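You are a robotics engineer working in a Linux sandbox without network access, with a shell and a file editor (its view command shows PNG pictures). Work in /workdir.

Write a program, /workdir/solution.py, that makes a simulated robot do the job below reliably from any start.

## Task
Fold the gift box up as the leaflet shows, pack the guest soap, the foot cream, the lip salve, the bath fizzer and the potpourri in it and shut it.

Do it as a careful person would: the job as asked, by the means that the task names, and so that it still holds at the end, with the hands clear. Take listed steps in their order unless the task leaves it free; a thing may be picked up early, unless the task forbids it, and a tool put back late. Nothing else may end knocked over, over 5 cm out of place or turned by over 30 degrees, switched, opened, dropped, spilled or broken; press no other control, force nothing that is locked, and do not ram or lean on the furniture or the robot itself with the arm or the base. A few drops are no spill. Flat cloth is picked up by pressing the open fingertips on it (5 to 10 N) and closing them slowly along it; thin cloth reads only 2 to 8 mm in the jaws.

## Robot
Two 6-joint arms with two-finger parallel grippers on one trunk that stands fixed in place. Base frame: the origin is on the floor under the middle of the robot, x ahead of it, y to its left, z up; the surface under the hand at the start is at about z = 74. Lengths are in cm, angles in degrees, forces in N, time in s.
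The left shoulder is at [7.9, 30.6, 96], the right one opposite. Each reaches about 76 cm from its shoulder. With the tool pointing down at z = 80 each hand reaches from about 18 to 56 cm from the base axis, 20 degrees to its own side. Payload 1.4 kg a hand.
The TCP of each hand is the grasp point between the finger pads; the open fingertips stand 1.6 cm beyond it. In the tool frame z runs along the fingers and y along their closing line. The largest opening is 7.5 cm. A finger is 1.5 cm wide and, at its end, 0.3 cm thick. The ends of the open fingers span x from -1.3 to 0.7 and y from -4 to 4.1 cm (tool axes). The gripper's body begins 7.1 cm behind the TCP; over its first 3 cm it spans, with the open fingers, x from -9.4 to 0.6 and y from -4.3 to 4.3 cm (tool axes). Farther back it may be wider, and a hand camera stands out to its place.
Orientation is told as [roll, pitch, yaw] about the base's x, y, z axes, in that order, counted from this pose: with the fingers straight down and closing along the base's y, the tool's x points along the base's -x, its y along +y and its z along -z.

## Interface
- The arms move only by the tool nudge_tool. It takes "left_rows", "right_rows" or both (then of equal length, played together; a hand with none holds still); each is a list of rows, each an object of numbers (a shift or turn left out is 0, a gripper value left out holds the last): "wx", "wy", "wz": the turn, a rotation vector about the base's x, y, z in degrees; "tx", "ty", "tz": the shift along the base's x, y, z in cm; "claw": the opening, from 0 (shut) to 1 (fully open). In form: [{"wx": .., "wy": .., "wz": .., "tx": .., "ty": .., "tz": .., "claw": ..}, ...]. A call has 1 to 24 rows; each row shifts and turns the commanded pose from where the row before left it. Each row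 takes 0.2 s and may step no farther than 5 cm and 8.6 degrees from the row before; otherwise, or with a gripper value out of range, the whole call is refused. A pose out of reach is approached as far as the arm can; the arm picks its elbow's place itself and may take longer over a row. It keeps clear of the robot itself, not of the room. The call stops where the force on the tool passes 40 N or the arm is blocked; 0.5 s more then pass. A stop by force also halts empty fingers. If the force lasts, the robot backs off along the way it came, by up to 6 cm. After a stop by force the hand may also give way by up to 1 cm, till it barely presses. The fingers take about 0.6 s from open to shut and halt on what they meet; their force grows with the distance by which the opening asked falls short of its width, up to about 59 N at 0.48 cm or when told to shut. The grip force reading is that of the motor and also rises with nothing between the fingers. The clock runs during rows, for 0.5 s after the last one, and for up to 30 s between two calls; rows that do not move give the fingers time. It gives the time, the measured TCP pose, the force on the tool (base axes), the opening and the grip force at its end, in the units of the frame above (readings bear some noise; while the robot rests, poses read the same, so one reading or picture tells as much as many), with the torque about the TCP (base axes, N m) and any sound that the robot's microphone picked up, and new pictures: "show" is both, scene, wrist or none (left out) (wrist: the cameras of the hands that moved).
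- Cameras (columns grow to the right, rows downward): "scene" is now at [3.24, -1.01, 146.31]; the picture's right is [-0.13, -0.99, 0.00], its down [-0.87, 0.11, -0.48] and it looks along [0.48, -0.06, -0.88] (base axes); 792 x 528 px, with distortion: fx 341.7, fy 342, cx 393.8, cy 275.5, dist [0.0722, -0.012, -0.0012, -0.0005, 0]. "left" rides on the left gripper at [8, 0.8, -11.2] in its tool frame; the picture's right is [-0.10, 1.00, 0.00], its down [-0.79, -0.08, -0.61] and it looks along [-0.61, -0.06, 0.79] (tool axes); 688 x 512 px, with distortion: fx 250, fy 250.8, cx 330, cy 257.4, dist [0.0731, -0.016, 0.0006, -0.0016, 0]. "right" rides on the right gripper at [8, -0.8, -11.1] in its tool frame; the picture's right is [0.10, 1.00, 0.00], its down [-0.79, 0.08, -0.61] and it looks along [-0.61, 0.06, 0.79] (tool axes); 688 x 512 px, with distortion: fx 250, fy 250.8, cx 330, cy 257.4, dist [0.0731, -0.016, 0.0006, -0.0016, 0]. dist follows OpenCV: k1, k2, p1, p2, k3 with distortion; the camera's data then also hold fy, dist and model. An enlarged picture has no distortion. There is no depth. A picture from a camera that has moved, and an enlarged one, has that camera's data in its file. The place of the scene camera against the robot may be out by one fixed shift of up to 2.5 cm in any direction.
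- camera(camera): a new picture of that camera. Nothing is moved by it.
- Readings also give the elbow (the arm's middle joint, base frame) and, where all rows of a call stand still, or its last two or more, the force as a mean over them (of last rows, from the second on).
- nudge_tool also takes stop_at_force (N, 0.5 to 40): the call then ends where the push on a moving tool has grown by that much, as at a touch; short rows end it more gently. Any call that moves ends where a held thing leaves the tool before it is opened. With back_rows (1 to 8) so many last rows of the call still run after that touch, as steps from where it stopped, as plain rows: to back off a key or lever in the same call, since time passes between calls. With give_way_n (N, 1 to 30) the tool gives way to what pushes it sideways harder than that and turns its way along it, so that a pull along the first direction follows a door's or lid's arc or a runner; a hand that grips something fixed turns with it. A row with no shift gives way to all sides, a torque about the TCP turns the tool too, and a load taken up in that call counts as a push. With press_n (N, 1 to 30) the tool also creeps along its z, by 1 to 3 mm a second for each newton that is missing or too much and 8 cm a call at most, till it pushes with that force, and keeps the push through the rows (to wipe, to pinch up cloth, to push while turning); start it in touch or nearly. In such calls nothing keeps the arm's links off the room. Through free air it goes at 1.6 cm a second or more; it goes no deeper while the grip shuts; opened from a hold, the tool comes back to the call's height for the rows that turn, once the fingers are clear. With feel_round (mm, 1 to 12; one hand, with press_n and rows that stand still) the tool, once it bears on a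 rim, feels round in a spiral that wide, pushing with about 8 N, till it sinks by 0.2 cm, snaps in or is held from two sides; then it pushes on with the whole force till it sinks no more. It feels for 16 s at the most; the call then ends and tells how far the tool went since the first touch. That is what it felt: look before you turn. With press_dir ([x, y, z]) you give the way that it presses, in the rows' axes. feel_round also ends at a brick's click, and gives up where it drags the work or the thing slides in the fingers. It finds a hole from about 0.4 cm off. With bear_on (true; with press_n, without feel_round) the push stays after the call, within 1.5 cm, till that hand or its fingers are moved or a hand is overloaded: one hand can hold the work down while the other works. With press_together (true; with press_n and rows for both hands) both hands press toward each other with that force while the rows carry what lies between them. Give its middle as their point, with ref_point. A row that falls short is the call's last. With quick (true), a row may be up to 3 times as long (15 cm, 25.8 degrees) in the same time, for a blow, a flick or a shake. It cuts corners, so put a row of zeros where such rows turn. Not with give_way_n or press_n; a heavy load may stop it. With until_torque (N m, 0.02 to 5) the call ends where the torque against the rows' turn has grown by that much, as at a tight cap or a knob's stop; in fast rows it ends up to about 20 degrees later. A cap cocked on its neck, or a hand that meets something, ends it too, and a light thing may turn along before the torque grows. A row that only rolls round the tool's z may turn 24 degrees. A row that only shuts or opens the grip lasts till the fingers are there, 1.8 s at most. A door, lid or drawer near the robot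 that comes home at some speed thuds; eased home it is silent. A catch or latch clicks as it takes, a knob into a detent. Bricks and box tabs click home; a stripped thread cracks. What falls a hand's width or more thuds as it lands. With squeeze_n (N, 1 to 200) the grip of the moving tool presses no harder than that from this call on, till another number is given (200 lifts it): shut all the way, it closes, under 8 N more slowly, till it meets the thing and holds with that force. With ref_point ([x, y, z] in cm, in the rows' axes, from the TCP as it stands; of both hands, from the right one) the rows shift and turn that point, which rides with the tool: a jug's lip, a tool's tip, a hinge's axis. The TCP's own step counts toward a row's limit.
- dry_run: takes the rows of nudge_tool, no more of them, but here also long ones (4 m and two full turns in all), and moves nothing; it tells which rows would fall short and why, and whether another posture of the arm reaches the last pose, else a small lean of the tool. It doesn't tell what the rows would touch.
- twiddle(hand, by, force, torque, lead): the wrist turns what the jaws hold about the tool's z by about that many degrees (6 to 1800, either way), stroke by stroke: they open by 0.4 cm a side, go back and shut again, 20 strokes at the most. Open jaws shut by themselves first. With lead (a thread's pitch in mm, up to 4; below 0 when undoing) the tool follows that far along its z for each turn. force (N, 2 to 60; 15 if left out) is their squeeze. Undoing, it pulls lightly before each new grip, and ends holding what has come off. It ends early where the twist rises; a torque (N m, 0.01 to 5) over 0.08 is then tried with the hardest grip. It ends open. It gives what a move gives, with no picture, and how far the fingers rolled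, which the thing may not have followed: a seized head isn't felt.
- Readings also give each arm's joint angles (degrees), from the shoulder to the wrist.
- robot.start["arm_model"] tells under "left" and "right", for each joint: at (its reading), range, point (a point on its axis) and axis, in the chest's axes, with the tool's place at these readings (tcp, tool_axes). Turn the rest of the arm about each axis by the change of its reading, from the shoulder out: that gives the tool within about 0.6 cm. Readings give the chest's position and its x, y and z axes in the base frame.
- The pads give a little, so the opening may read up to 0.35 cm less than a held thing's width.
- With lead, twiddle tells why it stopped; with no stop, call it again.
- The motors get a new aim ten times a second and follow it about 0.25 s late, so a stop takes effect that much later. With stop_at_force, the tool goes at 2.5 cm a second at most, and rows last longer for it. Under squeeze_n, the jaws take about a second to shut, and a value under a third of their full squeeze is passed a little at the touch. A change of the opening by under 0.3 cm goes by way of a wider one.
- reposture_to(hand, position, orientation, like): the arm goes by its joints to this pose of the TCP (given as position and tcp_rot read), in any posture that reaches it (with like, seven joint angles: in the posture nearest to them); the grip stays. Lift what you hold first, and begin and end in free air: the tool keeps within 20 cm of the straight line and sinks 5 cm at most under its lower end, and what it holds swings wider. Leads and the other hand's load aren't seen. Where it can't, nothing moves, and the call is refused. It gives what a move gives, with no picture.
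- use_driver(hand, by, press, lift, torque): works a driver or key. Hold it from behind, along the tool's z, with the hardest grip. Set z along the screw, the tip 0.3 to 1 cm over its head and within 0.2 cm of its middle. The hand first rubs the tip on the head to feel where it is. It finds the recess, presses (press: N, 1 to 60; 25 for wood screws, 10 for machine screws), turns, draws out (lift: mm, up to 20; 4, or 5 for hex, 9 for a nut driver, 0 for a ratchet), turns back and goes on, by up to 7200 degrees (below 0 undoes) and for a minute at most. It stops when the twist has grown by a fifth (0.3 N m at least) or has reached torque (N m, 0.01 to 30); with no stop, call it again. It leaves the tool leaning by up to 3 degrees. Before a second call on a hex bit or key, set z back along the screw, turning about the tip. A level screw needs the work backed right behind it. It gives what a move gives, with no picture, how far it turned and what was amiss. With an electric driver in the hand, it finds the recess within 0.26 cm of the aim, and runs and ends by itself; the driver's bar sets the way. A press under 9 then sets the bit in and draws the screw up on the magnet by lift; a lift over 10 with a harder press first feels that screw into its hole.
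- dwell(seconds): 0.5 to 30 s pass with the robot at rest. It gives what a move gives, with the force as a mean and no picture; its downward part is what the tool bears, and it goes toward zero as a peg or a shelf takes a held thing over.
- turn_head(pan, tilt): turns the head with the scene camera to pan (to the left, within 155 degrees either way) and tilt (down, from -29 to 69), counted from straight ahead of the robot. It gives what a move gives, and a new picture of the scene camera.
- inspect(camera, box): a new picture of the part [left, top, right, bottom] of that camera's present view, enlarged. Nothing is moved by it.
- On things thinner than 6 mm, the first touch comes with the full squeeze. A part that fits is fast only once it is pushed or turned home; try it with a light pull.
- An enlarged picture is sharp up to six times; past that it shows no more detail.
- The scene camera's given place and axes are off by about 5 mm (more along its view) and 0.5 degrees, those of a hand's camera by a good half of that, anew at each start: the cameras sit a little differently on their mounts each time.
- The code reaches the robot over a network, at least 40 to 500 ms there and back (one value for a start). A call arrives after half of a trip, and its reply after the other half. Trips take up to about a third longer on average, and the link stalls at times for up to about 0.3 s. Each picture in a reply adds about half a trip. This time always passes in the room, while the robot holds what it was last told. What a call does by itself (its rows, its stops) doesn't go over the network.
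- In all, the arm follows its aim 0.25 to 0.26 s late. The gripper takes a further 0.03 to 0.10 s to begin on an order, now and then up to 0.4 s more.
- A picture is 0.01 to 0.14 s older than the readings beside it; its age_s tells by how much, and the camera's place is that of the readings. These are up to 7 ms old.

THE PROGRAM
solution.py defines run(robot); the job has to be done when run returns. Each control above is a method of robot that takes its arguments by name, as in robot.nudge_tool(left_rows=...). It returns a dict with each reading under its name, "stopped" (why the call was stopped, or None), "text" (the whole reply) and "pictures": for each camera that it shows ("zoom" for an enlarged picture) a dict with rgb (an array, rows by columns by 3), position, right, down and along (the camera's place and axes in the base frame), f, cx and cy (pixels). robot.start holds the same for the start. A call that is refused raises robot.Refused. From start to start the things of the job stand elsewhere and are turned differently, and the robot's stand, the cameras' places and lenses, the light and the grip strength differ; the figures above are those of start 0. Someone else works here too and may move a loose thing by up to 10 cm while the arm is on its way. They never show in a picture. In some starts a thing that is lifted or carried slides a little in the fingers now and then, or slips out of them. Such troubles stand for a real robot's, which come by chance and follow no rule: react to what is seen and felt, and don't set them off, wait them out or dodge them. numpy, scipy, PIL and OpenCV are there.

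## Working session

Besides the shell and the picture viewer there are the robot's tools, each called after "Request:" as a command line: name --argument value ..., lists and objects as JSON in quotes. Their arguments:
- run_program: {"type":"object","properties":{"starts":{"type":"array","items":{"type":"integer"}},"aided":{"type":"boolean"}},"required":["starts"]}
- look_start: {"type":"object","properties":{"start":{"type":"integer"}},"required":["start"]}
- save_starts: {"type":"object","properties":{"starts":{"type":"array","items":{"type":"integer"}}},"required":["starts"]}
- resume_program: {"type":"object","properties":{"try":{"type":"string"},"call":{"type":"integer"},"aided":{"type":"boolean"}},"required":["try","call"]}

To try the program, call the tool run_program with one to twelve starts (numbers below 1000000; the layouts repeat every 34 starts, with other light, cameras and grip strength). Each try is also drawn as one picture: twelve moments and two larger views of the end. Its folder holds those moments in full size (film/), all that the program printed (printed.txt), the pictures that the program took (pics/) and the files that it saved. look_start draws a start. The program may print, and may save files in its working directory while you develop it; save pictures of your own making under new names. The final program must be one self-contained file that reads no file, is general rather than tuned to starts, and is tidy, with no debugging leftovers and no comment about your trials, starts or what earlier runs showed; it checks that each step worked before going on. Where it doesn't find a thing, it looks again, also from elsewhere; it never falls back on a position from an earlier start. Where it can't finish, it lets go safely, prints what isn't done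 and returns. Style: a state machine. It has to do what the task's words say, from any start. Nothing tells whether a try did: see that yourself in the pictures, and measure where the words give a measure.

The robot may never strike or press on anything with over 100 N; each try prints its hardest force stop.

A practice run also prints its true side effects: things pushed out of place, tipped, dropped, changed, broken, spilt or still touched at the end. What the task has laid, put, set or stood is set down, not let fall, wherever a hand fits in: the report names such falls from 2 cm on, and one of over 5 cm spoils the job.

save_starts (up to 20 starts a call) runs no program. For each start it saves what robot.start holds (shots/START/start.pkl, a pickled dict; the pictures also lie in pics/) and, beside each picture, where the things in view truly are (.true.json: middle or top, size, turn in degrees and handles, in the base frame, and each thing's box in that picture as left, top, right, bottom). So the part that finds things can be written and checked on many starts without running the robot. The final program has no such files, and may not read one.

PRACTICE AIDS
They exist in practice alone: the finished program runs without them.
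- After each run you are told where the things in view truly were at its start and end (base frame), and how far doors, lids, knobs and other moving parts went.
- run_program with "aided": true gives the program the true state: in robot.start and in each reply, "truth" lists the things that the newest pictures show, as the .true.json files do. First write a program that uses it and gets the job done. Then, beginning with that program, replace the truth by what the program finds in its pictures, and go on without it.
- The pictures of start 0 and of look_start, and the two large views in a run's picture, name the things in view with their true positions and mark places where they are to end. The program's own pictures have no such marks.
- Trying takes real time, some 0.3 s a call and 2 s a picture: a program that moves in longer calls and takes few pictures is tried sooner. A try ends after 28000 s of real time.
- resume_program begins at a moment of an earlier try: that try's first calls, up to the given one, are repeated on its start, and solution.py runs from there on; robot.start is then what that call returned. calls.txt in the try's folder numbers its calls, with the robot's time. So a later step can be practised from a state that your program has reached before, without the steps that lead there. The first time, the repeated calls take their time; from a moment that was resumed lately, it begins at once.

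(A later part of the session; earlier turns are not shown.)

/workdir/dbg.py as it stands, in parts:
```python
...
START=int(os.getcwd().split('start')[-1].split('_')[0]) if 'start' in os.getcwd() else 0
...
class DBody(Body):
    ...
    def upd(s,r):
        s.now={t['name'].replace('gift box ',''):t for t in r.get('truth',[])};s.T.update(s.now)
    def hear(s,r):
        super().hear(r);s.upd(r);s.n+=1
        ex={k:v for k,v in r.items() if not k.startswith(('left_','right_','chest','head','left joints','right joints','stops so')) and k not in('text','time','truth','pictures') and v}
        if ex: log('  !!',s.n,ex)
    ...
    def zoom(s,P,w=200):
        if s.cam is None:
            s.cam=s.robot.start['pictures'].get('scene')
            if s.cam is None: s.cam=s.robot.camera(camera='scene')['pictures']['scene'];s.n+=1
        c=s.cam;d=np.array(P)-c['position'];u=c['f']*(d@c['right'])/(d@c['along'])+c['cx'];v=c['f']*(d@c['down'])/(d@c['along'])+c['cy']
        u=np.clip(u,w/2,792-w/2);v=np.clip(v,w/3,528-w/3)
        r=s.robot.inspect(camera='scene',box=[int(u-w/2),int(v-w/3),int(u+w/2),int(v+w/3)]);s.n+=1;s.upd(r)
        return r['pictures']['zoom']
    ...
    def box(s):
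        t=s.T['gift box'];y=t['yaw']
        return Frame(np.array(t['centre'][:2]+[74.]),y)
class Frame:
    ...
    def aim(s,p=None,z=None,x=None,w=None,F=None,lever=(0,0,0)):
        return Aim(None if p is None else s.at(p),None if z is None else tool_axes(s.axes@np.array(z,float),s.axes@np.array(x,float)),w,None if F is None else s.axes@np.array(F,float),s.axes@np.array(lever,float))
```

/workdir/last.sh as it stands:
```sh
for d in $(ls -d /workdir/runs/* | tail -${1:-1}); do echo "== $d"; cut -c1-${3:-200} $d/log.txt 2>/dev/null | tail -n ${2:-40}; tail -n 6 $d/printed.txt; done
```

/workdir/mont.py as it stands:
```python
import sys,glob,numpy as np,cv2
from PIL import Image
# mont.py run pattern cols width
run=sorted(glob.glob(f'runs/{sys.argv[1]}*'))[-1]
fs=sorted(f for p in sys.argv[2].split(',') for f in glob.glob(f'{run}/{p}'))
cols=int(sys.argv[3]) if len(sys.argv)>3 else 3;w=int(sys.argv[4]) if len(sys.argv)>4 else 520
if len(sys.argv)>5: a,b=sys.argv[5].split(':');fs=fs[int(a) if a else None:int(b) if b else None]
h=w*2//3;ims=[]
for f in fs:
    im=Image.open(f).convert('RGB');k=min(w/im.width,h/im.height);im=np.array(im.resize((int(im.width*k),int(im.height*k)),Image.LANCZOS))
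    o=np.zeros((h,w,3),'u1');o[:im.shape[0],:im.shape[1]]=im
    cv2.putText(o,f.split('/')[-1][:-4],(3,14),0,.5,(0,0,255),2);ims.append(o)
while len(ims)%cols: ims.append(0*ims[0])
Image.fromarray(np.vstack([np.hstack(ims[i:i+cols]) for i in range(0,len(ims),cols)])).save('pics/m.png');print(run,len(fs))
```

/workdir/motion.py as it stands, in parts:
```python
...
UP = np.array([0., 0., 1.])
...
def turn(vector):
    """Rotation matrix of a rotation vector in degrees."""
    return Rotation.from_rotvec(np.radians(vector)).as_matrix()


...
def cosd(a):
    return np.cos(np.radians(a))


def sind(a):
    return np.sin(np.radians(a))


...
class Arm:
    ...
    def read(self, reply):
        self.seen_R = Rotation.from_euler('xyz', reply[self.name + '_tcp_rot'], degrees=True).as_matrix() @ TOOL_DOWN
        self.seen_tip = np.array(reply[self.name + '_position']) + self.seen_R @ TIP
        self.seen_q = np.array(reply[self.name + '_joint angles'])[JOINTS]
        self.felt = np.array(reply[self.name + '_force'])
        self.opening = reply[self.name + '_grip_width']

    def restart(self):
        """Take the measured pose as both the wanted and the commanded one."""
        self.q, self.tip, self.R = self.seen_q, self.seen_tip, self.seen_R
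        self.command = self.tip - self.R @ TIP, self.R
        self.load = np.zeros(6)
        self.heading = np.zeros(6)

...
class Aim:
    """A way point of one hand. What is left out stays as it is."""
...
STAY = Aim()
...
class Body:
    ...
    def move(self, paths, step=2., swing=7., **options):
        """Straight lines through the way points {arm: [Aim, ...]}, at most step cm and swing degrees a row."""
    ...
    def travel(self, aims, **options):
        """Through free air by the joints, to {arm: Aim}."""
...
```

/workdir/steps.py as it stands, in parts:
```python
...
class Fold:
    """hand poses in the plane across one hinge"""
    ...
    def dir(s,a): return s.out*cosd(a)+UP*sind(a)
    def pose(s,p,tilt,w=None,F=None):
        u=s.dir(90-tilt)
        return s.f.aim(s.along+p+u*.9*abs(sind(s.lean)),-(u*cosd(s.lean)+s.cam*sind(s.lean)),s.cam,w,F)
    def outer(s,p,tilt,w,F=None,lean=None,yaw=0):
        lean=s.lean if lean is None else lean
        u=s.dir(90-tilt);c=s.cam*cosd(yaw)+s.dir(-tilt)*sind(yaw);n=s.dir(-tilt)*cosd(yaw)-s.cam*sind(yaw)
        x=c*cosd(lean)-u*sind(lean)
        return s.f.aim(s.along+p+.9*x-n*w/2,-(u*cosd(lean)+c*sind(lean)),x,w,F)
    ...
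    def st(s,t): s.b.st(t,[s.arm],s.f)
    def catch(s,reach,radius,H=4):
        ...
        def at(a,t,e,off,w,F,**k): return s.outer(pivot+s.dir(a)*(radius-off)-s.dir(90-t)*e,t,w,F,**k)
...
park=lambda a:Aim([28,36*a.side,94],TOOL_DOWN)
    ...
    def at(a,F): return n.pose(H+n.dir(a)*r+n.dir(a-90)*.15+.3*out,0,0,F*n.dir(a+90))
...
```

```bash
cd /workdir
cat >> steps.py <<'E'

def seat(b,arm,f):
    b.travel({arm:f.aim([0,-8.9,10],[0,.1,-1],-Y,7.5)})
    b.move({arm:[f.aim([0,-8.9,6.2])]});b.move({arm:[f.aim([0,-8.9,5.4]),f.aim(F=-13*UP),STAY]},step=.4);b.st('seat',[arm],f)
    b.move({arm:[f.aim(F=0*UP),f.aim([0,-8.9,10])]});b.st('seated',[arm],f)
def grip_front(b,arm,f,x=0,lean=25,N=8):
    z=[sind(lean),0,-cosd(lean)]
    b.travel({arm:f.aim([x,-8.85,9],z,-X,5)})
    b.move({arm:[f.aim([x,-8.85,2.5]),Aim(width=0),STAY,STAY,f.aim(F=-N*UP)]});b.st('wall',[arm],f)
def raise_lid(b,arm,f):
    n=Fold(b,arm,f,Y,-X,2*X,22);at=n.catch(35.75,26.4,4);out=Y
    b.move({arm:[at(15,10,.3,.5,6,-3*out+UP),at(30,8,.3,0,4,-3*out+UP),at(45,5,.3,0,4,-2*out+UP)]},step=1.2);n.st('45')
    b.move({arm:[at(60,5,.5,0,3,-1.5*out),at(75,5,.5,0,3,-1.5*out),at(90,5,1,0,3,-1.5*out)]},step=1.2);n.st('90')
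    b.move({arm:[at(100,5,2,0,3,-1.5*out),at(112,5,2,0,3,-1.5*out)]},step=1.2);b.hear(b.robot.dwell(seconds=6));n.st('112')
    b.move({arm:[at(90,5,2,0,3,0*out),at(70,5,1,0,3,0*out),at(55,10,1,0,4,0*out),at(50,10,0,-4,4,0*out)]});n.st('rest')
def lid_now(b):
    return b.T['back wall']['now'],b.T['back wall']['now']+b.T['lid']['now']
def yz(a): return Y*cosd(a)+UP*sind(a)
def wing(b,arm,f,sx,b0,top,up=0):
    bw,ld=lid_now(b)
    def P(be,s=12.5,w=None,turn=None,up=0,rho=3):
        d=lambda a:sx*X*cosd(a)+yz(ld+up+90)*sind(a)
        return f.aim(np.array([8.2*sx,9.17,.15])+5.08*yz(bw+up)+s*yz(ld+up)+rho*d(be),-yz(ld+up),-d(be if turn is None else turn),w)
    b.travel({arm:P(0,24,6,b0)})
    b.move({arm:[P(0,12.5,6,b0),STAY,P(b0,w=0),STAY,STAY]},step=1.5);b.st('grip',[arm],f)
    b.move({arm:[P(b0+(top-b0)*t,up=up*t) for t in np.linspace(0,1,12)[1:]]});b.hear(b.robot.dwell(seconds=7));b.st('top',[arm],f);b.zoom(f.at(0,15,12),300)
    b.move({arm:[P(88+(top-88)*t,up=up*t) for t in np.linspace(1,0,6)[1:]]+[Aim(width=1.5),STAY,P(88,24)]});b.st('rest',[arm],f)
def flap(b,arm,f):
    bw,ld=lid_now(b);n=Fold(b,arm,f,Y,-X,0*X,15)
    def P(down,fd,rho=1.8,w=None): return n.pose(np.array([0,9.17,.15])+5.08*yz(bw-down)+17.32*yz(ld-down)+rho*yz(fd),90-fd,w)
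    b.travel({arm:P(0,ld,8,6)})
    b.move({arm:[P(0,ld),Aim(width=0),STAY,STAY]});n.st('grip')
    b.move({arm:[P(30*t,ld+75*t) for t in np.linspace(0,1,6)[1:]]});n.st('flap');b.zoom(f.at(0,15,12),300)
    b.move({arm:[P(0,ld+50),Aim(width=3),STAY,P(0,ld+50,8)]});n.st('rest')
E
cat > solution.py <<'E'
import sys; sys.path.insert(0,'/workdir')
from steps import *
def run(robot):
    b=DBody(robot);v=START//34;L,R=b.left,b.right
    try:
        b.zoom([36,5,75],300)
        f=b.box()
        seat(b,R,f);grip_front(b,R,f);f=b.box()
        raise_lid(b,L,f);b.zoom(f.at(0,15,12),300);f=b.box()
        wing(b,L,f,1,0,152,25);f=b.box()
        wing(b,L,f,-1,40,155,0);f=b.box()
        flap(b,L,f)
        b.move({R:[Aim(width=4,force=0*UP),STAY,Aim(R.tip+8*UP)]})
        b.move({L:[Aim(L.tip+[-5,12,0])]})
        b.travel({a:park(a) for a in b.arms});b.zoom(f.at(0,8,8),300);b.st('end')
    except Trouble as e: b.st('TROUBLE')
E
```

```text
(no output)
```

Request:
resume_program --try "033_start35" --call 110 --aided true

```text
start 35: the program ran to its end; ended at 328 s after 15 calls; force stops 0; side effects: gift front is still touched; gift inner is still touched; picture: runs/035_start35/film.png
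truly, at the start (base frame, cm): gift box middle [37.3, 1.4, 74.1], turned 5.0 degrees; guest soap middle [28.0, -28.6, 75.0], turned 35.0 degrees; gift box inside top [37.3, 1.6, 74.3], turned 5.0 degrees; foot cream middle [46.4, -26.6, 75.0], turned -51.0 degrees; lip salve middle [44.1, -41.9, 74.8], turned 8.0 degrees; bath fizzer middle [41.1, 45.9, 75.0], turned -169.0 degrees; potpourri middle [58.6, 37.3, 75.0], turned 101.0 degrees; gift box lid flap middle [34.3, 35.0, 74.1], turned to 0.0 degrees (shut 90.0, open 0.0); gift box lid middle [35.3, 24.3, 74.1], turned to 0.0 degrees (shut 90.0, open 0.0); gift box right lid wing middle [45.4, 25.5, 74.1], turned to 0.0 degrees (shut 90.0, open 0.0); gift box left lid wing middle [25.1, 23.7, 74.1], turned to 0.0 degrees (shut 90.0, open 0.0); gift box inner wall middle [38.8, -15.9, 74.1], turned to 0.0 degrees (shut 90.0, open 0.0); gift box back wall middle [36.2, 13.1, 74.1], turned to -0.0 degrees (shut 90.0, open 0.0); gift box left front ear middle [27.1, -11.2, 74.1], turned to -0.0 degrees (shut 90.0, open 0.0); gift box right back ear middle [47.4, 14.1, 74.1], turned to 0.0 degrees (shut 90.0, open 0.0); gift box wall top middle [38.5, -13.1, 74.1], turned to -0.0 degrees (shut 90.0, open 0.0)
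truly, at the end (base frame, cm): gift box middle [38.0, 1.0, 74.1], turned 3.0 degrees; guest soap middle [28.0, -28.6, 75.0], turned 35.0 degrees; gift box inside top [38.0, 1.1, 74.3], turned 3.0 degrees; foot cream middle [46.4, -26.6, 75.0], turned -51.0 degrees; bath fizzer middle [41.1, 45.9, 75.0], turned -169.0 degrees; potpourri middle [58.6, 37.3, 75.0], turned 101.0 degrees; gift box inner wall middle [38.5, -7.5, 76.8], turned to 100.2 degrees (shut 90.0, open 0.0); gift box front wall middle [38.5, -8.2, 76.7], turned to 90.5 degrees (shut 90.0, open 0.0); gift box wall top middle [38.5, -7.8, 79.3], turned to 80.3 degrees (shut 90.0, open 0.0); gift box left front ear middle [32.8, -8.2, 76.7], turned to 90.0 degrees (shut 90.0, open 0.0); gift box left side middle [29.4, 0.5, 76.7], turned to 89.7 degrees (shut 90.0, open 0.0); gift box right side middle [46.7, 1.5, 76.7], turned to 88.8 degrees (shut 90.0, open 0.0); gift box left back ear middle [31.7, 9.6, 76.7], turned to 86.1 degrees (shut 90.0, open 0.0); gift box right back ear middle [43.3, 10.3, 76.8], turned to 86.3 degrees (shut 90.0, open 0.0); gift box back wall middle [37.3, 12.7, 74.1], turned to 0.0 degrees (shut 90.0, open 0.0); leaflet middle [68.2, -2.2, 87.3], turned -70.0 degrees
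truly, parts that move: gift box lid flap turns from 90 (shut) to 0 (open) degrees: 0 at the start, 0 to 0.1 on the way, 0.1 at the end; gift box lid turns from 90 (shut) to 0 (open) degrees: 0 at the start, -0.2 to 4.6 on the way, 3.7 at the end; gift box right lid wing turns from 90 (shut) to 0 (open) degrees: 0 at the start, 0 to 1.1 on the way, 1.1 at the end; gift box left lid wing turns from 90 (shut) to 0 (open) degrees: 0 at the start, 0 to 1.1 on the way, 1.1 at the end; gift box inner wall turns from 90 (shut) to 0 (open) degrees: 0 at the start, 0 to 108.1 on the way, 100.2 at the end; gift box back wall turns from 90 (shut) to 0 (open) degrees: -0 at the start, -0 to 0.2 on the way, 0 at the end; gift box left front ear turns from 90 (shut) to 0 (open) degrees: -0 at the start, -0 to 90 on the way, 90 at the end; gift box right back ear turns from 90 (shut) to 0 (open) degrees: 0 at the start, 0 to 86.4 on the way, 86.3 at the end
```

```bash
cd /workdir; sh last.sh 1 50 240 | sed 's/ [LR]w=1 / /g; s/ [LR][bf]e=[89].//g; s/ [LR]s=[89].//g; s/ fw=[89].//'; python3 mont.py 035 'pics/*zoom.png' 3 480 -5:
```

```text
== /workdir/runs/035_start35
  !! 5 {'heard': 'click, click'}
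[5] seat r:[-0.6 -8.6 5.3] e[-0.6 0.3 -0.1] r[0 0 0] F[-3 -2 13] w7.50 g0 box[37.8, 1.6, 74.1]4 top=81 in=98
[6] seated r:[-0.5 -8.5 10. ] e[-0.5 0.4 0. ] r[0 0 0] F[1 1 -3] w7.50 g0 box[37.8, 1.6, 74.1]4 top=81 in=98
[8] wall r:[-0.5 -8.5 2.4] e[-0.5 0.3 -0.1] r[0 0 0] F[0 -1 10] w0.88 g52 box[37.9, 1.2, 74.1]4 top=80 in=100
[11] touch l:[0.4 32. 0.5] e[-0. 0.7 -0. ] r[0 -1 1] F[1 7 -1] w7.50 g0 box[37.9, 1.2, 74.1]4 top=80 in=100 Rw=1
[12] rocked l:[1.6 31.7 4.1] e[0.4 1.2 0.6] r[2 -2 1] F[3 7 -4] w7.50 g0 box[38.0, 1.1, 74.1]4 top=80 in=100 lid=5 Rw=1
[13] 45 l:[1.5 25.3 19.1] e[0.3 -0.4 0.8] r[-1 -2 0] F[-1 2 -3] w4.00 g0 box[38.0, 1.0, 74.1]3 top=80 in=100 lid=4
[14] 90 l:[1.2 6.9 26. ] e[0. -0.5 0.7] r[-2 -1 0] F[-3 5 -3] w3.00 g0 box[38.0, 1.0, 74.1]3 top=80 in=100
  !! 15 {'left hand out of reach, approached as far as the arm can': 'row 8 (row 8: the arm would meet the other arm; short by 0.9 cm and 0.0 degrees)'}
[15] TROUBLE box[38.0, 1.0, 74.1]3 top=80 in=100
runs/035_start35 2
```

View /workdir/pics/m.png

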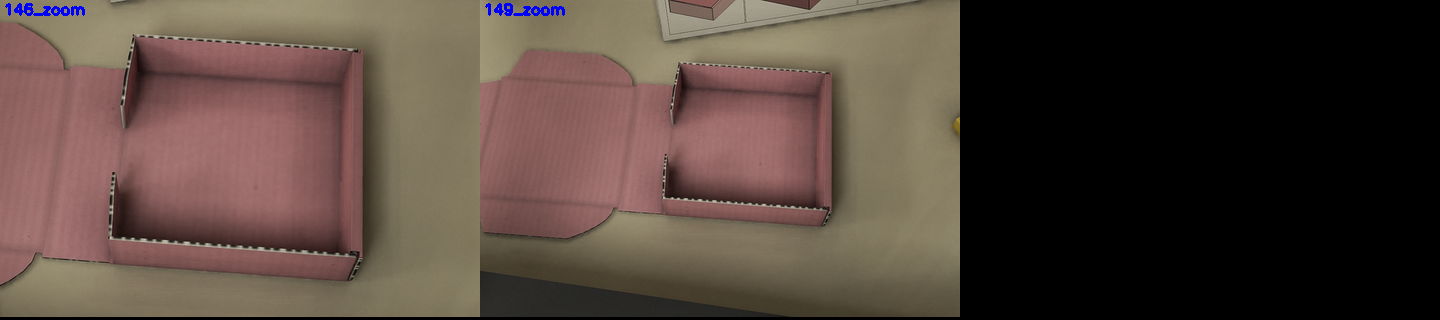

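```bash
cd /workdir
cat >> steps.py <<'E'

def scoop(n,holder,reach,tilt=30,N=10):
    b,arm,out=n.b,n.arm,n.out
    b.travel({arm:n.outer(out*(reach+2)+6*UP,tilt,6)})
    b.move({arm:[n.outer(out*(reach+2)+.9*UP,tilt,6),n.outer(out*(reach-1.3)+.9*UP,tilt,6)],holder:[Aim(force=UP),Aim(holder.tip+3*UP)]},step=1);n.st('under')
    b.move({arm:[n.outer(out*(reach-1.8)+2*UP,tilt,6,-3*out)],holder:[STAY,Aim(holder.tip-3*UP),Aim(force=-N*UP)]},step=1);n.st('down')
E
cat > solution.py <<'E'
import sys; sys.path.insert(0,'/workdir')
from steps import *
def run(robot):
    b=DBody(robot);v=START//34;L,R=b.left,b.right;R.width=0
    try:
        b.zoom([36,5,75],300)
        f=b.box();b.move({R:[Aim(width=3)]});b.hear(robot.nudge_tool(right_rows=[dict(tz=1)]));R.restart();R.width=3;b.move({R:[Aim(width=0),STAY,STAY]})
        n=Fold(b,L,f,Y,-X,.9*X,10);scoop(n,R,35.75)
        def at(a,t,w,F): return n.outer(14.25*Y+.15*UP+n.dir(a)*21.3-n.dir(90-t)*2.2,t,w,F)
        b.move({L:[at(20,30,6,-3*Y),at(40,35,6,-2*Y)]},step=1.2);n.st('40')
        b.move({L:[at(50,40,0,0*Y),STAY,STAY]},step=1.2);n.st('grip');b.zoom(f.at(0,15,12),300)
        n.along=0*X
        def P(bw,ld,rho=2,w=None,F=None): return n.pose(np.array([0,9.17,.15])+5.08*yz(bw)+(17.32+rho)*yz(ld),90-ld,w,F)
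        b.move({L:[P(10,70)]});n.st('70')
        b.move({L:[P(10,90)]});n.st('90')
        b.move({L:[P(45,90,F=3*UP)]});n.st('45')
        b.move({L:[P(80,100,F=5*UP)]});n.st('80');b.hear(robot.dwell(seconds=5));n.st('80')
        b.move({L:[P(45,90,F=0*UP),Aim(width=7),STAY,STAY]});n.st('open');b.zoom(f.at(0,15,12),300)
    except Trouble as e: b.st('TROUBLE')
E
```

```text
(no output)
```

Request:
resume_program --try "035_start35" --call 118 --aided true

```text
start 35: the program ran to its end; ended at 310 s after 3 calls; force stops 1, the hardest at 40 N; side effects: gift is still touched; picture: runs/036_start35/film.png
truly, at the start (base frame, cm): gift box middle [37.3, 1.4, 74.1], turned 5.0 degrees; guest soap middle [28.0, -28.6, 75.0], turned 35.0 degrees; gift box inside top [37.3, 1.6, 74.3], turned 5.0 degrees; foot cream middle [46.4, -26.6, 75.0], turned -51.0 degrees; lip salve middle [44.1, -41.9, 74.8], turned 8.0 degrees; bath fizzer middle [41.1, 45.9, 75.0], turned -169.0 degrees; potpourri middle [58.6, 37.3, 75.0], turned 101.0 degrees; gift box lid flap middle [34.3, 35.0, 74.1], turned to 0.0 degrees (shut 90.0, open 0.0); gift box lid middle [35.3, 24.3, 74.1], turned to 0.0 degrees (shut 90.0, open 0.0); gift box right lid wing middle [45.4, 25.5, 74.1], turned to 0.0 degrees (shut 90.0, open 0.0); gift box left lid wing middle [25.1, 23.7, 74.1], turned to 0.0 degrees (shut 90.0, open 0.0); gift box inner wall middle [38.8, -15.9, 74.1], turned to 0.0 degrees (shut 90.0, open 0.0); gift box back wall middle [36.2, 13.1, 74.1], turned to -0.0 degrees (shut 90.0, open 0.0); gift box left front ear middle [27.1, -11.2, 74.1], turned to -0.0 degrees (shut 90.0, open 0.0); gift box right back ear middle [47.4, 14.1, 74.1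], turned to 0.0 degrees (shut 90.0, open 0.0); gift box wall top middle [38.5, -13.1, 74.1], turned to -0.0 degrees (shut 90.0, open 0.0)
truly, at the end (base frame, cm): gift box middle [37.9, 1.2, 74.1], turned 4.0 degrees; guest soap middle [28.0, -28.6, 75.0], turned 35.0 degrees; gift box inside top [37.9, 1.4, 74.3], turned 4.0 degrees; foot cream middle [46.4, -26.6, 75.0], turned -51.0 degrees; bath fizzer middle [41.1, 45.9, 75.0], turned -169.0 degrees; potpourri middle [58.6, 37.3, 75.0], turned 101.0 degrees; gift box front wall middle [38.5, -8.0, 76.7], turned to 89.5 degrees (shut 90.0, open 0.0); gift box inner wall middle [38.5, -7.2, 76.9], turned to 99.3 degrees (shut 90.0, open 0.0); gift box left front ear middle [32.8, -8.0, 76.7], turned to 89.6 degrees (shut 90.0, open 0.0); gift box wall top middle [38.5, -7.6, 79.3], turned to 79.8 degrees (shut 90.0, open 0.0); gift box right front ear middle [44.2, -7.2, 76.8], turned to 89.6 degrees (shut 90.0, open 0.0); gift box left side middle [29.2, 0.6, 76.7], turned to 89.7 degrees (shut 90.0, open 0.0); gift box right side middle [46.6, 1.8, 76.7], turned to 88.8 degrees (shut 90.0, open 0.0); gift box left back ear middle [31.5, 9.8, 76.7], turned to 86.1 degrees (shut 90.0, open 0.0); gift box right back ear middle [43.1, 10.6, 76.8], turned to 86.3 degrees (shut 90.0, open 0.0); gift box back wall middle [37.1, 12.9, 74.1], turned to 0.0 degrees (shut 90.0, open 0.0)
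truly, parts that move: gift box lid flap turns from 90 (shut) to 0 (open) degrees: 0 at the start, 0 to 0.1 on the way, 0.1 at the end; gift box lid turns from 90 (shut) to 0 (open) degrees: 0 at the start, -0.1 to 0 on the way, -0.1 at the end; gift box right lid wing turns from 90 (shut) to 0 (open) degrees: 0 at the start, 0 to 1.1 on the way, 1.1 at the end; gift box left lid wing turns from 90 (shut) to 0 (open) degrees: 0 at the start, 0 to 1.1 on the way, 1.1 at the end; gift box inner wall turns from 90 (shut) to 0 (open) degrees: 0 at the start, 0 to 102.2 on the way, 99.3 at the end; gift box back wall turns from 90 (shut) to 0 (open) degrees: -0 at the start, -0 to 0.1 on the way, 0 at the end; gift box left front ear turns from 90 (shut) to 0 (open) degrees: -0 at the start, -0 to 89.6 on the way, 89.6 at the end; gift box right back ear turns from 90 (shut) to 0 (open) degrees: 0 at the start, 0 to 86.4 on the way, 86.3 at the end
```

```bash
cd /workdir; cat > lid.sh <<'E'
sh last.sh ${1:-1} ${2:-50} 240 | sed 's/ [LR]w=1\b//g; s/ [LR][bf]e=[89].//g; s/ [LR]s=[89].//g; s/ fw=[89].//; s/ top=8. in=[0-9]*//'
E
sh lid.sh; python3 mont.py 036 'pics/*zoom.png' 2 480 -2:
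```

```text
== /workdir/runs/036_start35
  !! 3 {'stopped': 'stopped in row 1 (right hand): the force on the tool passed its limit at 40 N (the readings are from after the stop); the commanded pose is now the measured one', 'stopped in row 1 (right hand)': 'the force on the tool p
[3] TROUBLE box[37.9, 1.2, 74.1]4
runs/036_start35 1
```

View /workdir/pics/m.png

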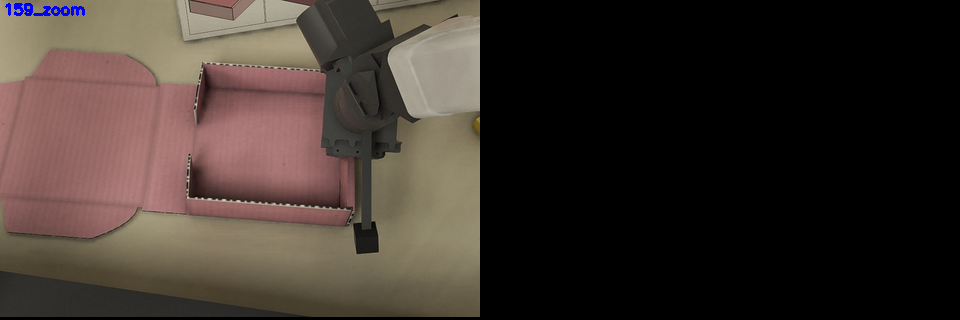

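```bash
cd /workdir
sed -i 's/f=b.box();b.move({R:\[Aim(width=3)\]}).*/f=b.box();grip_front(b,R,f);f=b.box()/; s/;R.width=0$//' solution.py
```

```text
(no output)
```

Request:
resume_program --try "035_start35" --call 116 --aided true

```text
start 35: the program ran to its end; ended at 336 s after 17 calls; force stops 0; side effects: gift front is still touched; gift inner is still touched; picture: runs/037_start35/film.png
truly, at the start (base frame, cm): gift box middle [37.3, 1.4, 74.1], turned 5.0 degrees; guest soap middle [28.0, -28.6, 75.0], turned 35.0 degrees; gift box inside top [37.3, 1.6, 74.3], turned 5.0 degrees; foot cream middle [46.4, -26.6, 75.0], turned -51.0 degrees; lip salve middle [44.1, -41.9, 74.8], turned 8.0 degrees; bath fizzer middle [41.1, 45.9, 75.0], turned -169.0 degrees; potpourri middle [58.6, 37.3, 75.0], turned 101.0 degrees; gift box lid flap middle [34.3, 35.0, 74.1], turned to 0.0 degrees (shut 90.0, open 0.0); gift box lid middle [35.3, 24.3, 74.1], turned to 0.0 degrees (shut 90.0, open 0.0); gift box right lid wing middle [45.4, 25.5, 74.1], turned to 0.0 degrees (shut 90.0, open 0.0); gift box left lid wing middle [25.1, 23.7, 74.1], turned to 0.0 degrees (shut 90.0, open 0.0); gift box inner wall middle [38.8, -15.9, 74.1], turned to 0.0 degrees (shut 90.0, open 0.0); gift box back wall middle [36.2, 13.1, 74.1], turned to -0.0 degrees (shut 90.0, open 0.0); gift box left front ear middle [27.1, -11.2, 74.1], turned to -0.0 degrees (shut 90.0, open 0.0); gift box right back ear middle [47.4, 14.1, 74.1], turned to 0.0 degrees (shut 90.0, open 0.0); gift box wall top middle [38.5, -13.1, 74.1], turned to -0.0 degrees (shut 90.0, open 0.0)
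truly, at the end (base frame, cm): gift box middle [38.0, 1.2, 74.1], turned 3.0 degrees; guest soap middle [28.0, -28.6, 75.0], turned 35.0 degrees; gift box inside top [38.0, 1.3, 74.3], turned 3.0 degrees; foot cream middle [46.4, -26.6, 75.0], turned -51.0 degrees; bath fizzer middle [41.1, 45.9, 75.0], turned -169.0 degrees; potpourri middle [58.6, 37.3, 75.0], turned 101.0 degrees; gift box wall top middle [38.4, -7.6, 79.3], turned to 79.1 degrees (shut 90.0, open 0.0); gift box inner wall middle [38.4, -7.3, 76.9], turned to 101.3 degrees (shut 90.0, open 0.0); gift box front wall middle [38.4, -8.0, 76.7], turned to 90.5 degrees (shut 90.0, open 0.0); gift box left front ear middle [32.7, -7.9, 76.7], turned to 90.0 degrees (shut 90.0, open 0.0); gift box right front ear middle [44.2, -7.4, 76.8], turned to 90.0 degrees (shut 90.0, open 0.0); gift box left side middle [29.3, 0.7, 76.7], turned to 89.7 degrees (shut 90.0, open 0.0); gift box right side middle [46.7, 1.6, 76.7], turned to 88.8 degrees (shut 90.0, open 0.0); gift box left back ear middle [31.7, 9.9, 76.7], turned to 86.1 degrees (shut 90.0, open 0.0); gift box right back ear middle [43.4, 10.4, 76.8], turned to 86.2 degrees (shut 90.0, open 0.0); gift box back wall middle [37.4, 12.9, 74.2], turned to 0.0 degrees (shut 90.0, open 0.0)
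truly, parts that move: gift box lid flap turns from 90 (shut) to 0 (open) degrees: 0 at the start, 0 to 0.1 on the way, 0.1 at the end; gift box lid turns from 90 (shut) to 0 (open) degrees: 0 at the start, -0.5 to 0 on the way, -0 at the end; gift box right lid wing turns from 90 (shut) to 0 (open) degrees: 0 at the start, 0 to 1.1 on the way, 1.1 at the end; gift box left lid wing turns from 90 (shut) to 0 (open) degrees: 0 at the start, 0 to 1.1 on the way, 1.1 at the end; gift box inner wall turns from 90 (shut) to 0 (open) degrees: 0 at the start, 0 to 102.2 on the way, 101.3 at the end; gift box back wall turns from 90 (shut) to 0 (open) degrees: -0 at the start, -0 to 0.1 on the way, 0 at the end; gift box left front ear turns from 90 (shut) to 0 (open) degrees: -0 at the start, -0 to 90 on the way, 90 at the end; gift box right back ear turns from 90 (shut) to 0 (open) degrees: 0 at the start, 0 to 86.4 on the way, 86.2 at the end
```

```bash
cd /workdir; sh lid.sh; python3 mont.py 037 'pics/*zoom.png' 2 480 -2:
```

```text
== /workdir/runs/037_start35
[4] wall r:[0.2 -8.6 3.1] e[0.2 0.2 0.6] r[0 -1 -1] F[0 -1 10] w0.90 g52 box[37.9, 1.1, 74.1]4
[6] under l:[-0.1 32. 2.5] e[-0.1 0.2 0.3] r[0 -1 1] F[4 4 -2] w6.00 g0 box[37.9, 0.8, 76.6]3 t3 top=78 in=102
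[7] down l:[-0.8 30.1 3.9] e[-0.8 -1.1 0.6] r[-3 1 1] F[3 2 -3] w6.00 g0 box[38.0, 1.1, 74.1]3 top=79 in=101
[8] 40 l:[-0.3 26.3 14.3] e[-0.3 -0.5 0.7] r[-2 0 0] F[2 2 -2] w6.00 g0 box[38.0, 1.2, 74.1]3 top=79 in=101
[9] grip l:[0.1 26.6 15.2] e[0. 0.2 0.6] r[0 -1 1] F[-4 -3 0] w0.00 g38 box[38.0, 1.2, 74.1]3 top=79 in=101
[11] 70 l:[0.1 21.1 19.7] e[0.1 0.2 0.4] r[0 0 0] F[0 1 -4] w0.00 g38 box[38.0, 1.2, 74.1]3 top=79 in=101
[12] 90 l:[-0.1 14.5 21. ] e[-0.1 0.3 0.5] r[0 -1 0] F[-6 5 -4] w0.00 g38 box[38.0, 1.2, 74.1]3 top=79 in=101
[13] 45 l:[0.1 12.9 24.3] e[0.1 0.1 1.1] r[-1 -2 0] F[-4 2 -2] w0.00 g38 box[38.0, 1.2, 74.1]3 top=79 in=101
[14] 80 l:[-0. 7. 25.9] e[-0. 0.4 1.5] r[-2 -4 0] F[-6 8 -6] w0.00 g38 MISS[38 31 60 86 104 41] box[38.0, 1.2, 74.1]3 top=79 in=101
[15] 80 l:[0. 7. 25.9] e[0. 0.3 1.6] r[-2 -4 0] F[-3 5 -3] w0.00 g38 MISS[38 31 60 86 104 41] box[38.0, 1.2, 74.1]3 top=79 in=101
[16] open l:[-0.1 12.8 23.3] e[-0.1 -0. 0.1] r[0 -1 0] F[3 -2 1] w7.00 g0 box[38.0, 1.2, 74.1]3 top=79 in=101
runs/037_start35 2
```

View /workdir/pics/m.png

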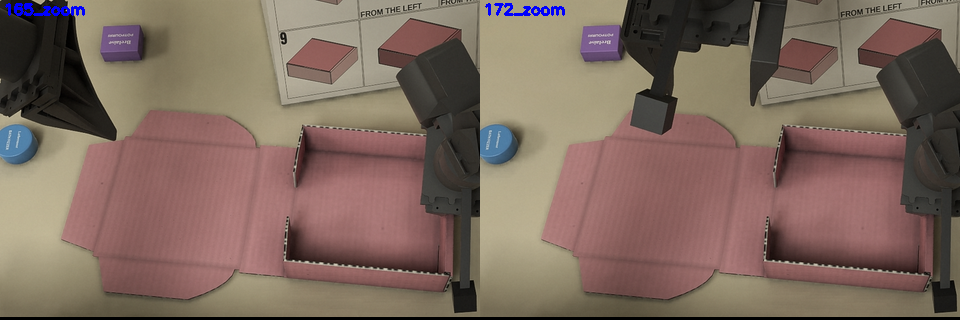

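```bash
cd /workdir; python3 - <<'E'
s=open('steps.py').read()
s=s[:s.index("def scoop")]+'''def scoop(n,holder,reach,tilt=35,N=10,pitch=9,heel=9.3):
    b,arm,out,f=n.b,n.arm,n.out,n.f
    b.travel({arm:n.outer(out*(reach+1.5)+6*UP,tilt,7.5)})
    b.move({arm:[n.outer(out*(reach+1.5)+.8*UP,tilt,7.5)]})
    tip,R=holder.tip,holder.R;Q=turn(np.cross(f.axes@out,UP)*pitch);P=f.at(-heel*out)
    b.move({holder:[Aim(force=UP),Aim(P+Q@(tip-P)+UP,Q@R),STAY]},swing=4);n.st('pitched')
    b.move({arm:[n.outer(out*(reach-2.5)+.8*UP,tilt,7.5)]},step=1);n.st('under');b.zoom(f.at(0,15,12),300)
    b.move({arm:[n.outer(out*(reach-2)+2*UP,tilt,7.5)],holder:[Aim(tip,R),Aim(force=-N*UP)]},step=1,swing=4);n.st('down')
'''
open('steps.py','w').write(s)
s=open('solution.py').read()
s=s.replace("at(20,30,6,-3*Y),at(40,35,6,-2*Y)","at(20,35,7.5,-2*Y),at(40,40,7.5,-2*Y)").replace(".9*X,10)",".9*X,18)")
open('solution.py','w').write(s)
E
```

```text
(no output)
```

Request:
resume_program --try "035_start35" --call 116 --aided true

```text
start 35: the program ran to its end; ended at 338 s after 20 calls; force stops 0; side effects: gift front is still touched; gift inner is still touched; gift flap is still touched; picture: runs/038_start35/film.png
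truly, at the start (base frame, cm): gift box middle [37.3, 1.4, 74.1], turned 5.0 degrees; guest soap middle [28.0, -28.6, 75.0], turned 35.0 degrees; gift box inside top [37.3, 1.6, 74.3], turned 5.0 degrees; foot cream middle [46.4, -26.6, 75.0], turned -51.0 degrees; lip salve middle [44.1, -41.9, 74.8], turned 8.0 degrees; bath fizzer middle [41.1, 45.9, 75.0], turned -169.0 degrees; potpourri middle [58.6, 37.3, 75.0], turned 101.0 degrees; gift box lid flap middle [34.3, 35.0, 74.1], turned to 0.0 degrees (shut 90.0, open 0.0); gift box lid middle [35.3, 24.3, 74.1], turned to 0.0 degrees (shut 90.0, open 0.0); gift box right lid wing middle [45.4, 25.5, 74.1], turned to 0.0 degrees (shut 90.0, open 0.0); gift box left lid wing middle [25.1, 23.7, 74.1], turned to 0.0 degrees (shut 90.0, open 0.0); gift box inner wall middle [38.8, -15.9, 74.1], turned to 0.0 degrees (shut 90.0, open 0.0); gift box back wall middle [36.2, 13.1, 74.1], turned to -0.0 degrees (shut 90.0, open 0.0); gift box left front ear middle [27.1, -11.2, 74.1], turned to -0.0 degrees (shut 90.0, open 0.0); gift box right back ear middle [47.4, 14.1, 74.1], turned to 0.0 degrees (shut 90.0, open 0.0); gift box wall top middle [38.5, -13.1, 74.1], turned to -0.0 degrees (shut 90.0, open 0.0)
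truly, at the end (base frame, cm): gift box middle [37.9, 2.4, 74.4], turned 3.0 degrees; guest soap middle [28.0, -28.6, 75.0], turned 35.0 degrees; gift box inside top [37.8, 2.6, 74.6], turned 3.0 degrees; foot cream middle [46.4, -26.6, 75.0], turned -51.0 degrees; bath fizzer middle [41.1, 45.9, 75.0], turned -169.0 degrees; potpourri middle [58.6, 37.3, 75.0], turned 101.0 degrees; gift box wall top middle [38.4, -6.6, 79.3], turned to 79.6 degrees (shut 90.0, open 0.0); gift box inner wall middle [38.3, -6.2, 76.9], turned to 100.8 degrees (shut 90.0, open 0.0); gift box front wall middle [38.4, -6.8, 76.7], turned to 89.7 degrees (shut 90.0, open 0.0); gift box lid flap middle [37.0, 17.6, 98.1], turned to 1.7 degrees (shut 90.0, open 0.0); gift box left front ear middle [32.6, -6.8, 76.7], turned to 89.6 degrees (shut 90.0, open 0.0); gift box right front ear middle [44.1, -6.2, 76.8], turned to 89.6 degrees (shut 90.0, open 0.0); gift box lid middle [37.1, 15.7, 87.6], turned to 20.0 degrees (shut 90.0, open 0.0); gift box left side middle [29.2, 1.9, 77.0], turned to 89.7 degrees (shut 90.0, open 0.0); gift box right side middle [46.5, 2.8, 77.0], turned to 88.9 degrees (shut 90.0, open 0.0); gift box left lid wing middle [26.9, 15.2, 87.9], turned to 1.1 degrees (shut 90.0, open 0.0)
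truly, parts that move: gift box lid flap turns from 90 (shut) to 0 (open) degrees: 0 at the start, 0 to 10.2 on the way, 1.7 at the end; gift box lid turns from 90 (shut) to 0 (open) degrees: 0 at the start, -1.1 to 37 on the way, 20 at the end; gift box right lid wing turns from 90 (shut) to 0 (open) degrees: 0 at the start, 0 to 1.1 on the way, 1 at the end; gift box left lid wing turns from 90 (shut) to 0 (open) degrees: 0 at the start, 0 to 1.1 on the way, 1.1 at the end; gift box inner wall turns from 90 (shut) to 0 (open) degrees: 0 at the start, 0 to 101.4 on the way, 100.8 at the end; gift box back wall turns from 90 (shut) to 0 (open) degrees: -0 at the start, -0 to 0.1 on the way, 0 at the end; gift box left front ear turns from 90 (shut) to 0 (open) degrees: -0 at the start, -0 to 90 on the way, 89.6 at the end; gift box right back ear turns from 90 (shut) to 0 (open) degrees: 0 at the start, 0 to 86.4 on the way, 86.3 at the end
```

```bash
cd /workdir; sh lid.sh; python3 mont.py 038 'pics/*zoom.png' 3 480 -3:
```

```text
== /workdir/runs/038_start35
[4] wall r:[0.2 -8.7 3.1] e[0.2 0.2 0.6] r[0 -1 -1] F[0 -1 8] w0.90 g52 box[37.9, 1.1, 74.1]4
[7] pitched l:[-0.1 34.3 3.1] e[-0.1 0.3 0.3] r[1 -1 0] F[0 -1 2] w7.50 g0 box[37.6, 0.9, 76.0]4 t6 top=79 in=101 lid=-1
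[8] under l:[-0.1 30.2 3. ] e[-0.1 0.2 0.2] r[0 0 1] F[3 3 -2] w7.50 g0 box[37.6, 0.9, 76.0]4 t6 top=79 in=101 lid=-1
[10] down l:[0.1 30.8 4.3] e[0. 0.3 0.4] r[0 -1 1] F[0 -1 -2] w7.50 g0 box[37.8, 1.1, 74.2]3 lid=6
[11] 40 l:[-0.2 26.1 14.8] e[-0.3 -0. 0.5] r[-1 0 0] F[1 3 -3] w7.50 g0 box[37.8, 1.1, 74.2]3 lid=14 flap=2
[12] grip l:[-0. 26.6 15.1] e[-0.1 0.2 0.5] r[0 -1 0] F[-1 -2 0] w0.23 g52 box[37.9, 1.1, 74.2]3 lid=15 flap=6
[14] 70 l:[0.2 20.8 19.7] e[0.2 -0. 0.3] r[-1 -1 0] F[2 -1 -7] w0.23 g52 box[37.9, 1.2, 74.2]3 lid=15 flap=9
[15] 90 l:[-0.1 14.5 21.2] e[-0.1 0.3 0.6] r[-1 -1 1] F[-6 6 -2] w0.23 g52 box[37.9, 1.2, 74.1]3 lid=37 flap=10
[16] 45 l:[0.1 12.8 23.3] e[0.1 0.1 -0. ] r[0 -1 0] F[-5 4 -8] w0.23 g52 box[38.0, 2.1, 74.6]3 t3 lid=24 flap=6
[17] 80 l:[-0. 7.3 24.4] e[-0. 0.7 -0. ] r[1 -1 0] F[-6 9 -13] w0.23 g52 box[38.0, 2.7, 75.1]2 t6 lid=18 flap=4
[18] 80 l:[-0.1 7.3 24.5] e[-0.1 0.6 0.1] r[1 -1 0] F[-5 7 -9] w0.23 g52 box[37.9, 2.8, 75.2]3 t6 lid=18 flap=4
[19] open l:[0.1 13.1 23.6] e[0.1 0.3 0.3] r[0 -1 0] F[3 -3 0] w6.95 g0 box[37.9, 2.4, 74.4]3 t2 lid=20 flap=2
runs/038_start35 3
```

View /workdir/pics/m.png

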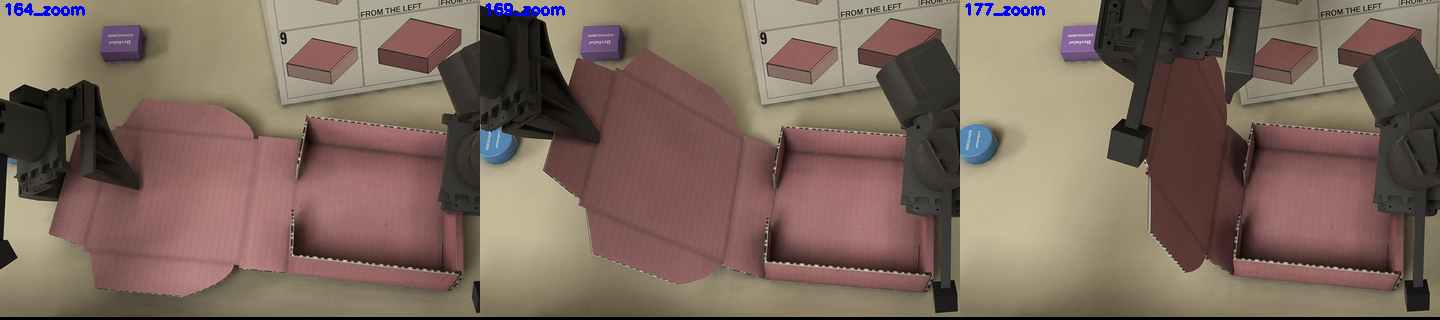

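```bash
cd /workdir
python3 - <<'E'
s=open('dbg.py').read()
s=s.replace(""";s.T.update(s.now)
""","""
        if 'lid' in s.now and 'gift box' in s.now and 'back wall' not in s.now:
            t=s.now['gift box'];p=turn(-UP*t['yaw'])@(np.array(s.now['lid']['pivot'])-t['centre']);s.now['back wall']={'now':np.degrees(np.arctan2(p[2],p[1]-9.17))}
        s.T.update(s.now)
""")
open('dbg.py','w').write(s)
s=open('steps.py').read()
i=s.index("def raise_lid");j=s.index("def lid_now")
s=s[:i]+'''def raise_lid(b,L,R,f):
    n=Fold(b,L,f,Y,-X,.9*X,18);scoop(n,R,35.75)
    def at(a,t,w,F): return n.outer(11*Y+.15*UP+n.dir(a)*24.6-n.dir(90-t)*2.2,t,w,F)
    b.move({L:[at(20,35,7.5,-2*Y),at(35,40,7.5,-2*Y),at(45,40,0,0*Y),STAY,STAY]},step=1.2);n.st('grip')
    n.along=0*X;n.lean=25
    def P(bw,ld,rho=2,w=None,F=None): return n.pose(np.array([0,9.17,.15])+5.08*yz(bw)+(17+rho)*yz(ld),90-ld,w,F)
    b.move({L:[P(55,70),P(75,90),P(90,105)]});b.hear(b.robot.dwell(seconds=6));n.st('up')
    b.move({L:[P(75,85),P(52,58),Aim(width=4),STAY,P(52,58,8)]});n.st('rest')
'''+s[j:]
s=s.replace(";b.zoom(f.at(0,15,12),300)\n    b.move({arm:[n.outer(out*(reach-2)","\n    b.move({arm:[n.outer(out*(reach-2)")
open('steps.py','w').write(s)
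E
cat > solution.py <<'E'
import sys; sys.path.insert(0,'/workdir')
from steps import *
def run(robot):
    b=DBody(robot);v=START//34;L,R=b.left,b.right
    try:
        b.zoom([36,5,75],300)
        f=b.box()
        grip_front(b,R,f);f=b.box()
        raise_lid(b,L,R,f);b.zoom(f.at(0,15,12),300);f=b.box()
        wing(b,L,f,1,0,152,25);b.zoom(f.at(0,15,12),300);f=b.box()
        wing(b,L,f,-1,40,155,0);b.zoom(f.at(0,15,12),300);f=b.box()
        flap(b,L,f)
        b.move({R:[Aim(force=0*UP),Aim(width=4),STAY,Aim(R.tip+8*UP)]})
        b.move({L:[Aim(L.tip+[-5,12,0])]})
        b.travel({a:park(a) for a in b.arms});b.zoom(f.at(0,8,8),300);b.st('end')
    except Trouble as e: b.st('TROUBLE')
E
```

```text
(no output)
```

Request:
resume_program --try "035_start35" --call 116 --aided true

```text
start 35: the program ran to its end; ended at 347 s after 17 calls; force stops 0; side effects: gift front is still touched; gift inner is still touched; picture: runs/039_start35/film.png
truly, at the start (base frame, cm): gift box middle [37.3, 1.4, 74.1], turned 5.0 degrees; guest soap middle [28.0, -28.6, 75.0], turned 35.0 degrees; gift box inside top [37.3, 1.6, 74.3], turned 5.0 degrees; foot cream middle [46.4, -26.6, 75.0], turned -51.0 degrees; lip salve middle [44.1, -41.9, 74.8], turned 8.0 degrees; bath fizzer middle [41.1, 45.9, 75.0], turned -169.0 degrees; potpourri middle [58.6, 37.3, 75.0], turned 101.0 degrees; gift box lid flap middle [34.3, 35.0, 74.1], turned to 0.0 degrees (shut 90.0, open 0.0); gift box lid middle [35.3, 24.3, 74.1], turned to 0.0 degrees (shut 90.0, open 0.0); gift box right lid wing middle [45.4, 25.5, 74.1], turned to 0.0 degrees (shut 90.0, open 0.0); gift box left lid wing middle [25.1, 23.7, 74.1], turned to 0.0 degrees (shut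 90.0, open 0.0); gift box inner wall middle [38.8, -15.9, 74.1], turned to 0.0 degrees (shut 90.0, open 0.0); gift box back wall middle [36.2, 13.1, 74.1], turned to -0.0 degrees (shut 90.0, open 0.0); gift box left front ear middle [27.1, -11.2, 74.1], turned to -0.0 degrees (shut 90.0, open 0.0); gift box right back ear middle [47.4, 14.1, 74.1], turned to 0.0 degrees (shut 90.0, open 0.0); gift box wall top middle [38.5, -13.1, 74.1], turned to -0.0 degrees (shut 90.0, open 0.0)
truly, at the end (base frame, cm): gift box middle [37.7, 1.2, 74.1], turned 4.0 degrees; guest soap middle [28.0, -28.6, 75.0], turned 35.0 degrees; gift box inside top [37.7, 1.4, 74.3], turned 4.0 degrees; foot cream middle [46.4, -26.6, 75.0], turned -51.0 degrees; bath fizzer middle [41.1, 45.9, 75.0], turned -169.0 degrees; potpourri middle [58.6, 37.3, 75.0], turned 101.0 degrees; gift box wall top middle [38.3, -7.5, 79.3], turned to 80.3 degrees (shut 90.0, open 0.0); gift box inner wall middle [38.3, -7.2, 76.8], turned to 100.2 degrees (shut 90.0, open 0.0); gift box front wall middle [38.3, -7.9, 76.7], turned to 90.5 degrees (shut 90.0, open 0.0); gift box left front ear middle [32.6, -8.0, 76.7], turned to 90.0 degrees (shut 90.0, open 0.0); gift box right front ear middle [44.1, -7.2, 76.8], turned to 90.0 degrees (shut 90.0, open 0.0); gift box left side middle [29.0, 0.6, 76.7], turned to 89.7 degrees (shut 90.0, open 0.0); gift box right side middle [46.4, 1.8, 76.7], turned to 88.9 degrees (shut 90.0, open 0.0); gift box right back ear middle [42.9, 10.6, 76.8], turned to 86.7 degrees (shut 90.0, open 0.0); gift box left back ear middle [31.3, 9.7, 76.7], turned to 88.3 degrees (shut 90.0, open 0.0); gift box right lid wing middle [46.5, 22.1, 82.9], turned to 1.0 degrees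 (shut 90.0, open 0.0)
truly, parts that move: gift box lid flap turns from 90 (shut) to 0 (open) degrees: 0 at the start, 0 to 7 on the way, 1.4 at the end; gift box lid turns from 90 (shut) to 0 (open) degrees: 0 at the start, -1 to 14.3 on the way, 12.2 at the end; gift box right lid wing turns from 90 (shut) to 0 (open) degrees: 0 at the start, 0 to 1 on the way, 1 at the end; gift box left lid wing turns from 90 (shut) to 0 (open) degrees: 0 at the start, 0 to 1.1 on the way, 1.1 at the end; gift box inner wall turns from 90 (shut) to 0 (open) degrees: 0 at the start, 0 to 101.2 on the way, 100.2 at the end; gift box back wall turns from 90 (shut) to 0 (open) degrees: -0 at the start, -0 to 35.9 on the way, 35.9 at the end; gift box left front ear turns from 90 (shut) to 0 (open) degrees: -0 at the start, -0 to 90 on the way, 90 at the end; gift box right back ear turns from 90 (shut) to 0 (open) degrees: 0 at the start, 0 to 86.7 on the way, 86.7 at the end
```

```bash
cd /workdir; sh lid.sh; python3 mont.py 039 'pics/*zoom.png' 3 480 -6:
```

```text
== /workdir/runs/039_start35
[4] wall r:[0.3 -8.6 3.2] e[0.3 0.2 0.7] r[0 -1 -1] F[0 -1 9] w0.90 g52 box[37.9, 1.1, 74.1]4
[7] pitched l:[-0. 34.3 3.1] e[-0.1 0.3 0.4] r[0 -1 1] F[0 0 2] w7.50 g0 box[37.4, 0.9, 75.9]4 t6 top=79 in=101 bw=13 lid=-1
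[8] under l:[0. 30.4 2.9] e[-0. 0.3 0.2] r[0 -1 1] F[3 4 -2] w7.50 g0 box[37.5, 0.9, 75.9]4 t6 top=79 in=101 bw=14 lid=-1
[9] down l:[0.2 30.8 4.2] e[0.1 0.3 0.3] r[0 -1 1] F[1 -1 -2] w7.50 g0 box[37.7, 1.2, 74.2]4 bw=6 lid=5
[10] grip l:[-0.1 27. 16. ] e[-0.1 0.2 0.4] r[0 0 0] F[-2 -1 0] w0.20 g52 box[37.8, 1.2, 74.2]4 bw=31 lid=14 flap=6
[12] up l:[-0.6 4.7 23.4] e[-0.6 0.6 -0.6] r[-1 2 2] F[-2 6 -5] w0.20 g52 box[37.8, 1.1, 74.2]4 bw=88 lid=12 flap=7
[13] rest l:[-0.1 26.1 25.9] e[-0.1 0.3 0.2] r[0 -1 1] F[-3 -3 -2] w4.00 g0 box[37.7, 1.2, 74.1]4 flap=1
[16] grip l:[10.9 7.6 17.3] e[-0.3 0.5 -0.2] r[-5 -9 -1] F[4 -3 1] w0.00 g40 MISS[27 56 32 86 99 31] box[37.7, 1.2, 74.1]4
  !! 17 {'left hand out of reach, approached as far as the arm can': 'row 16 (row 16: the arm would meet the other arm; short by 0.3 cm and 4.0 degrees)'}
[17] TROUBLE box[37.7, 1.2, 74.1]4
runs/039_start35 2
```

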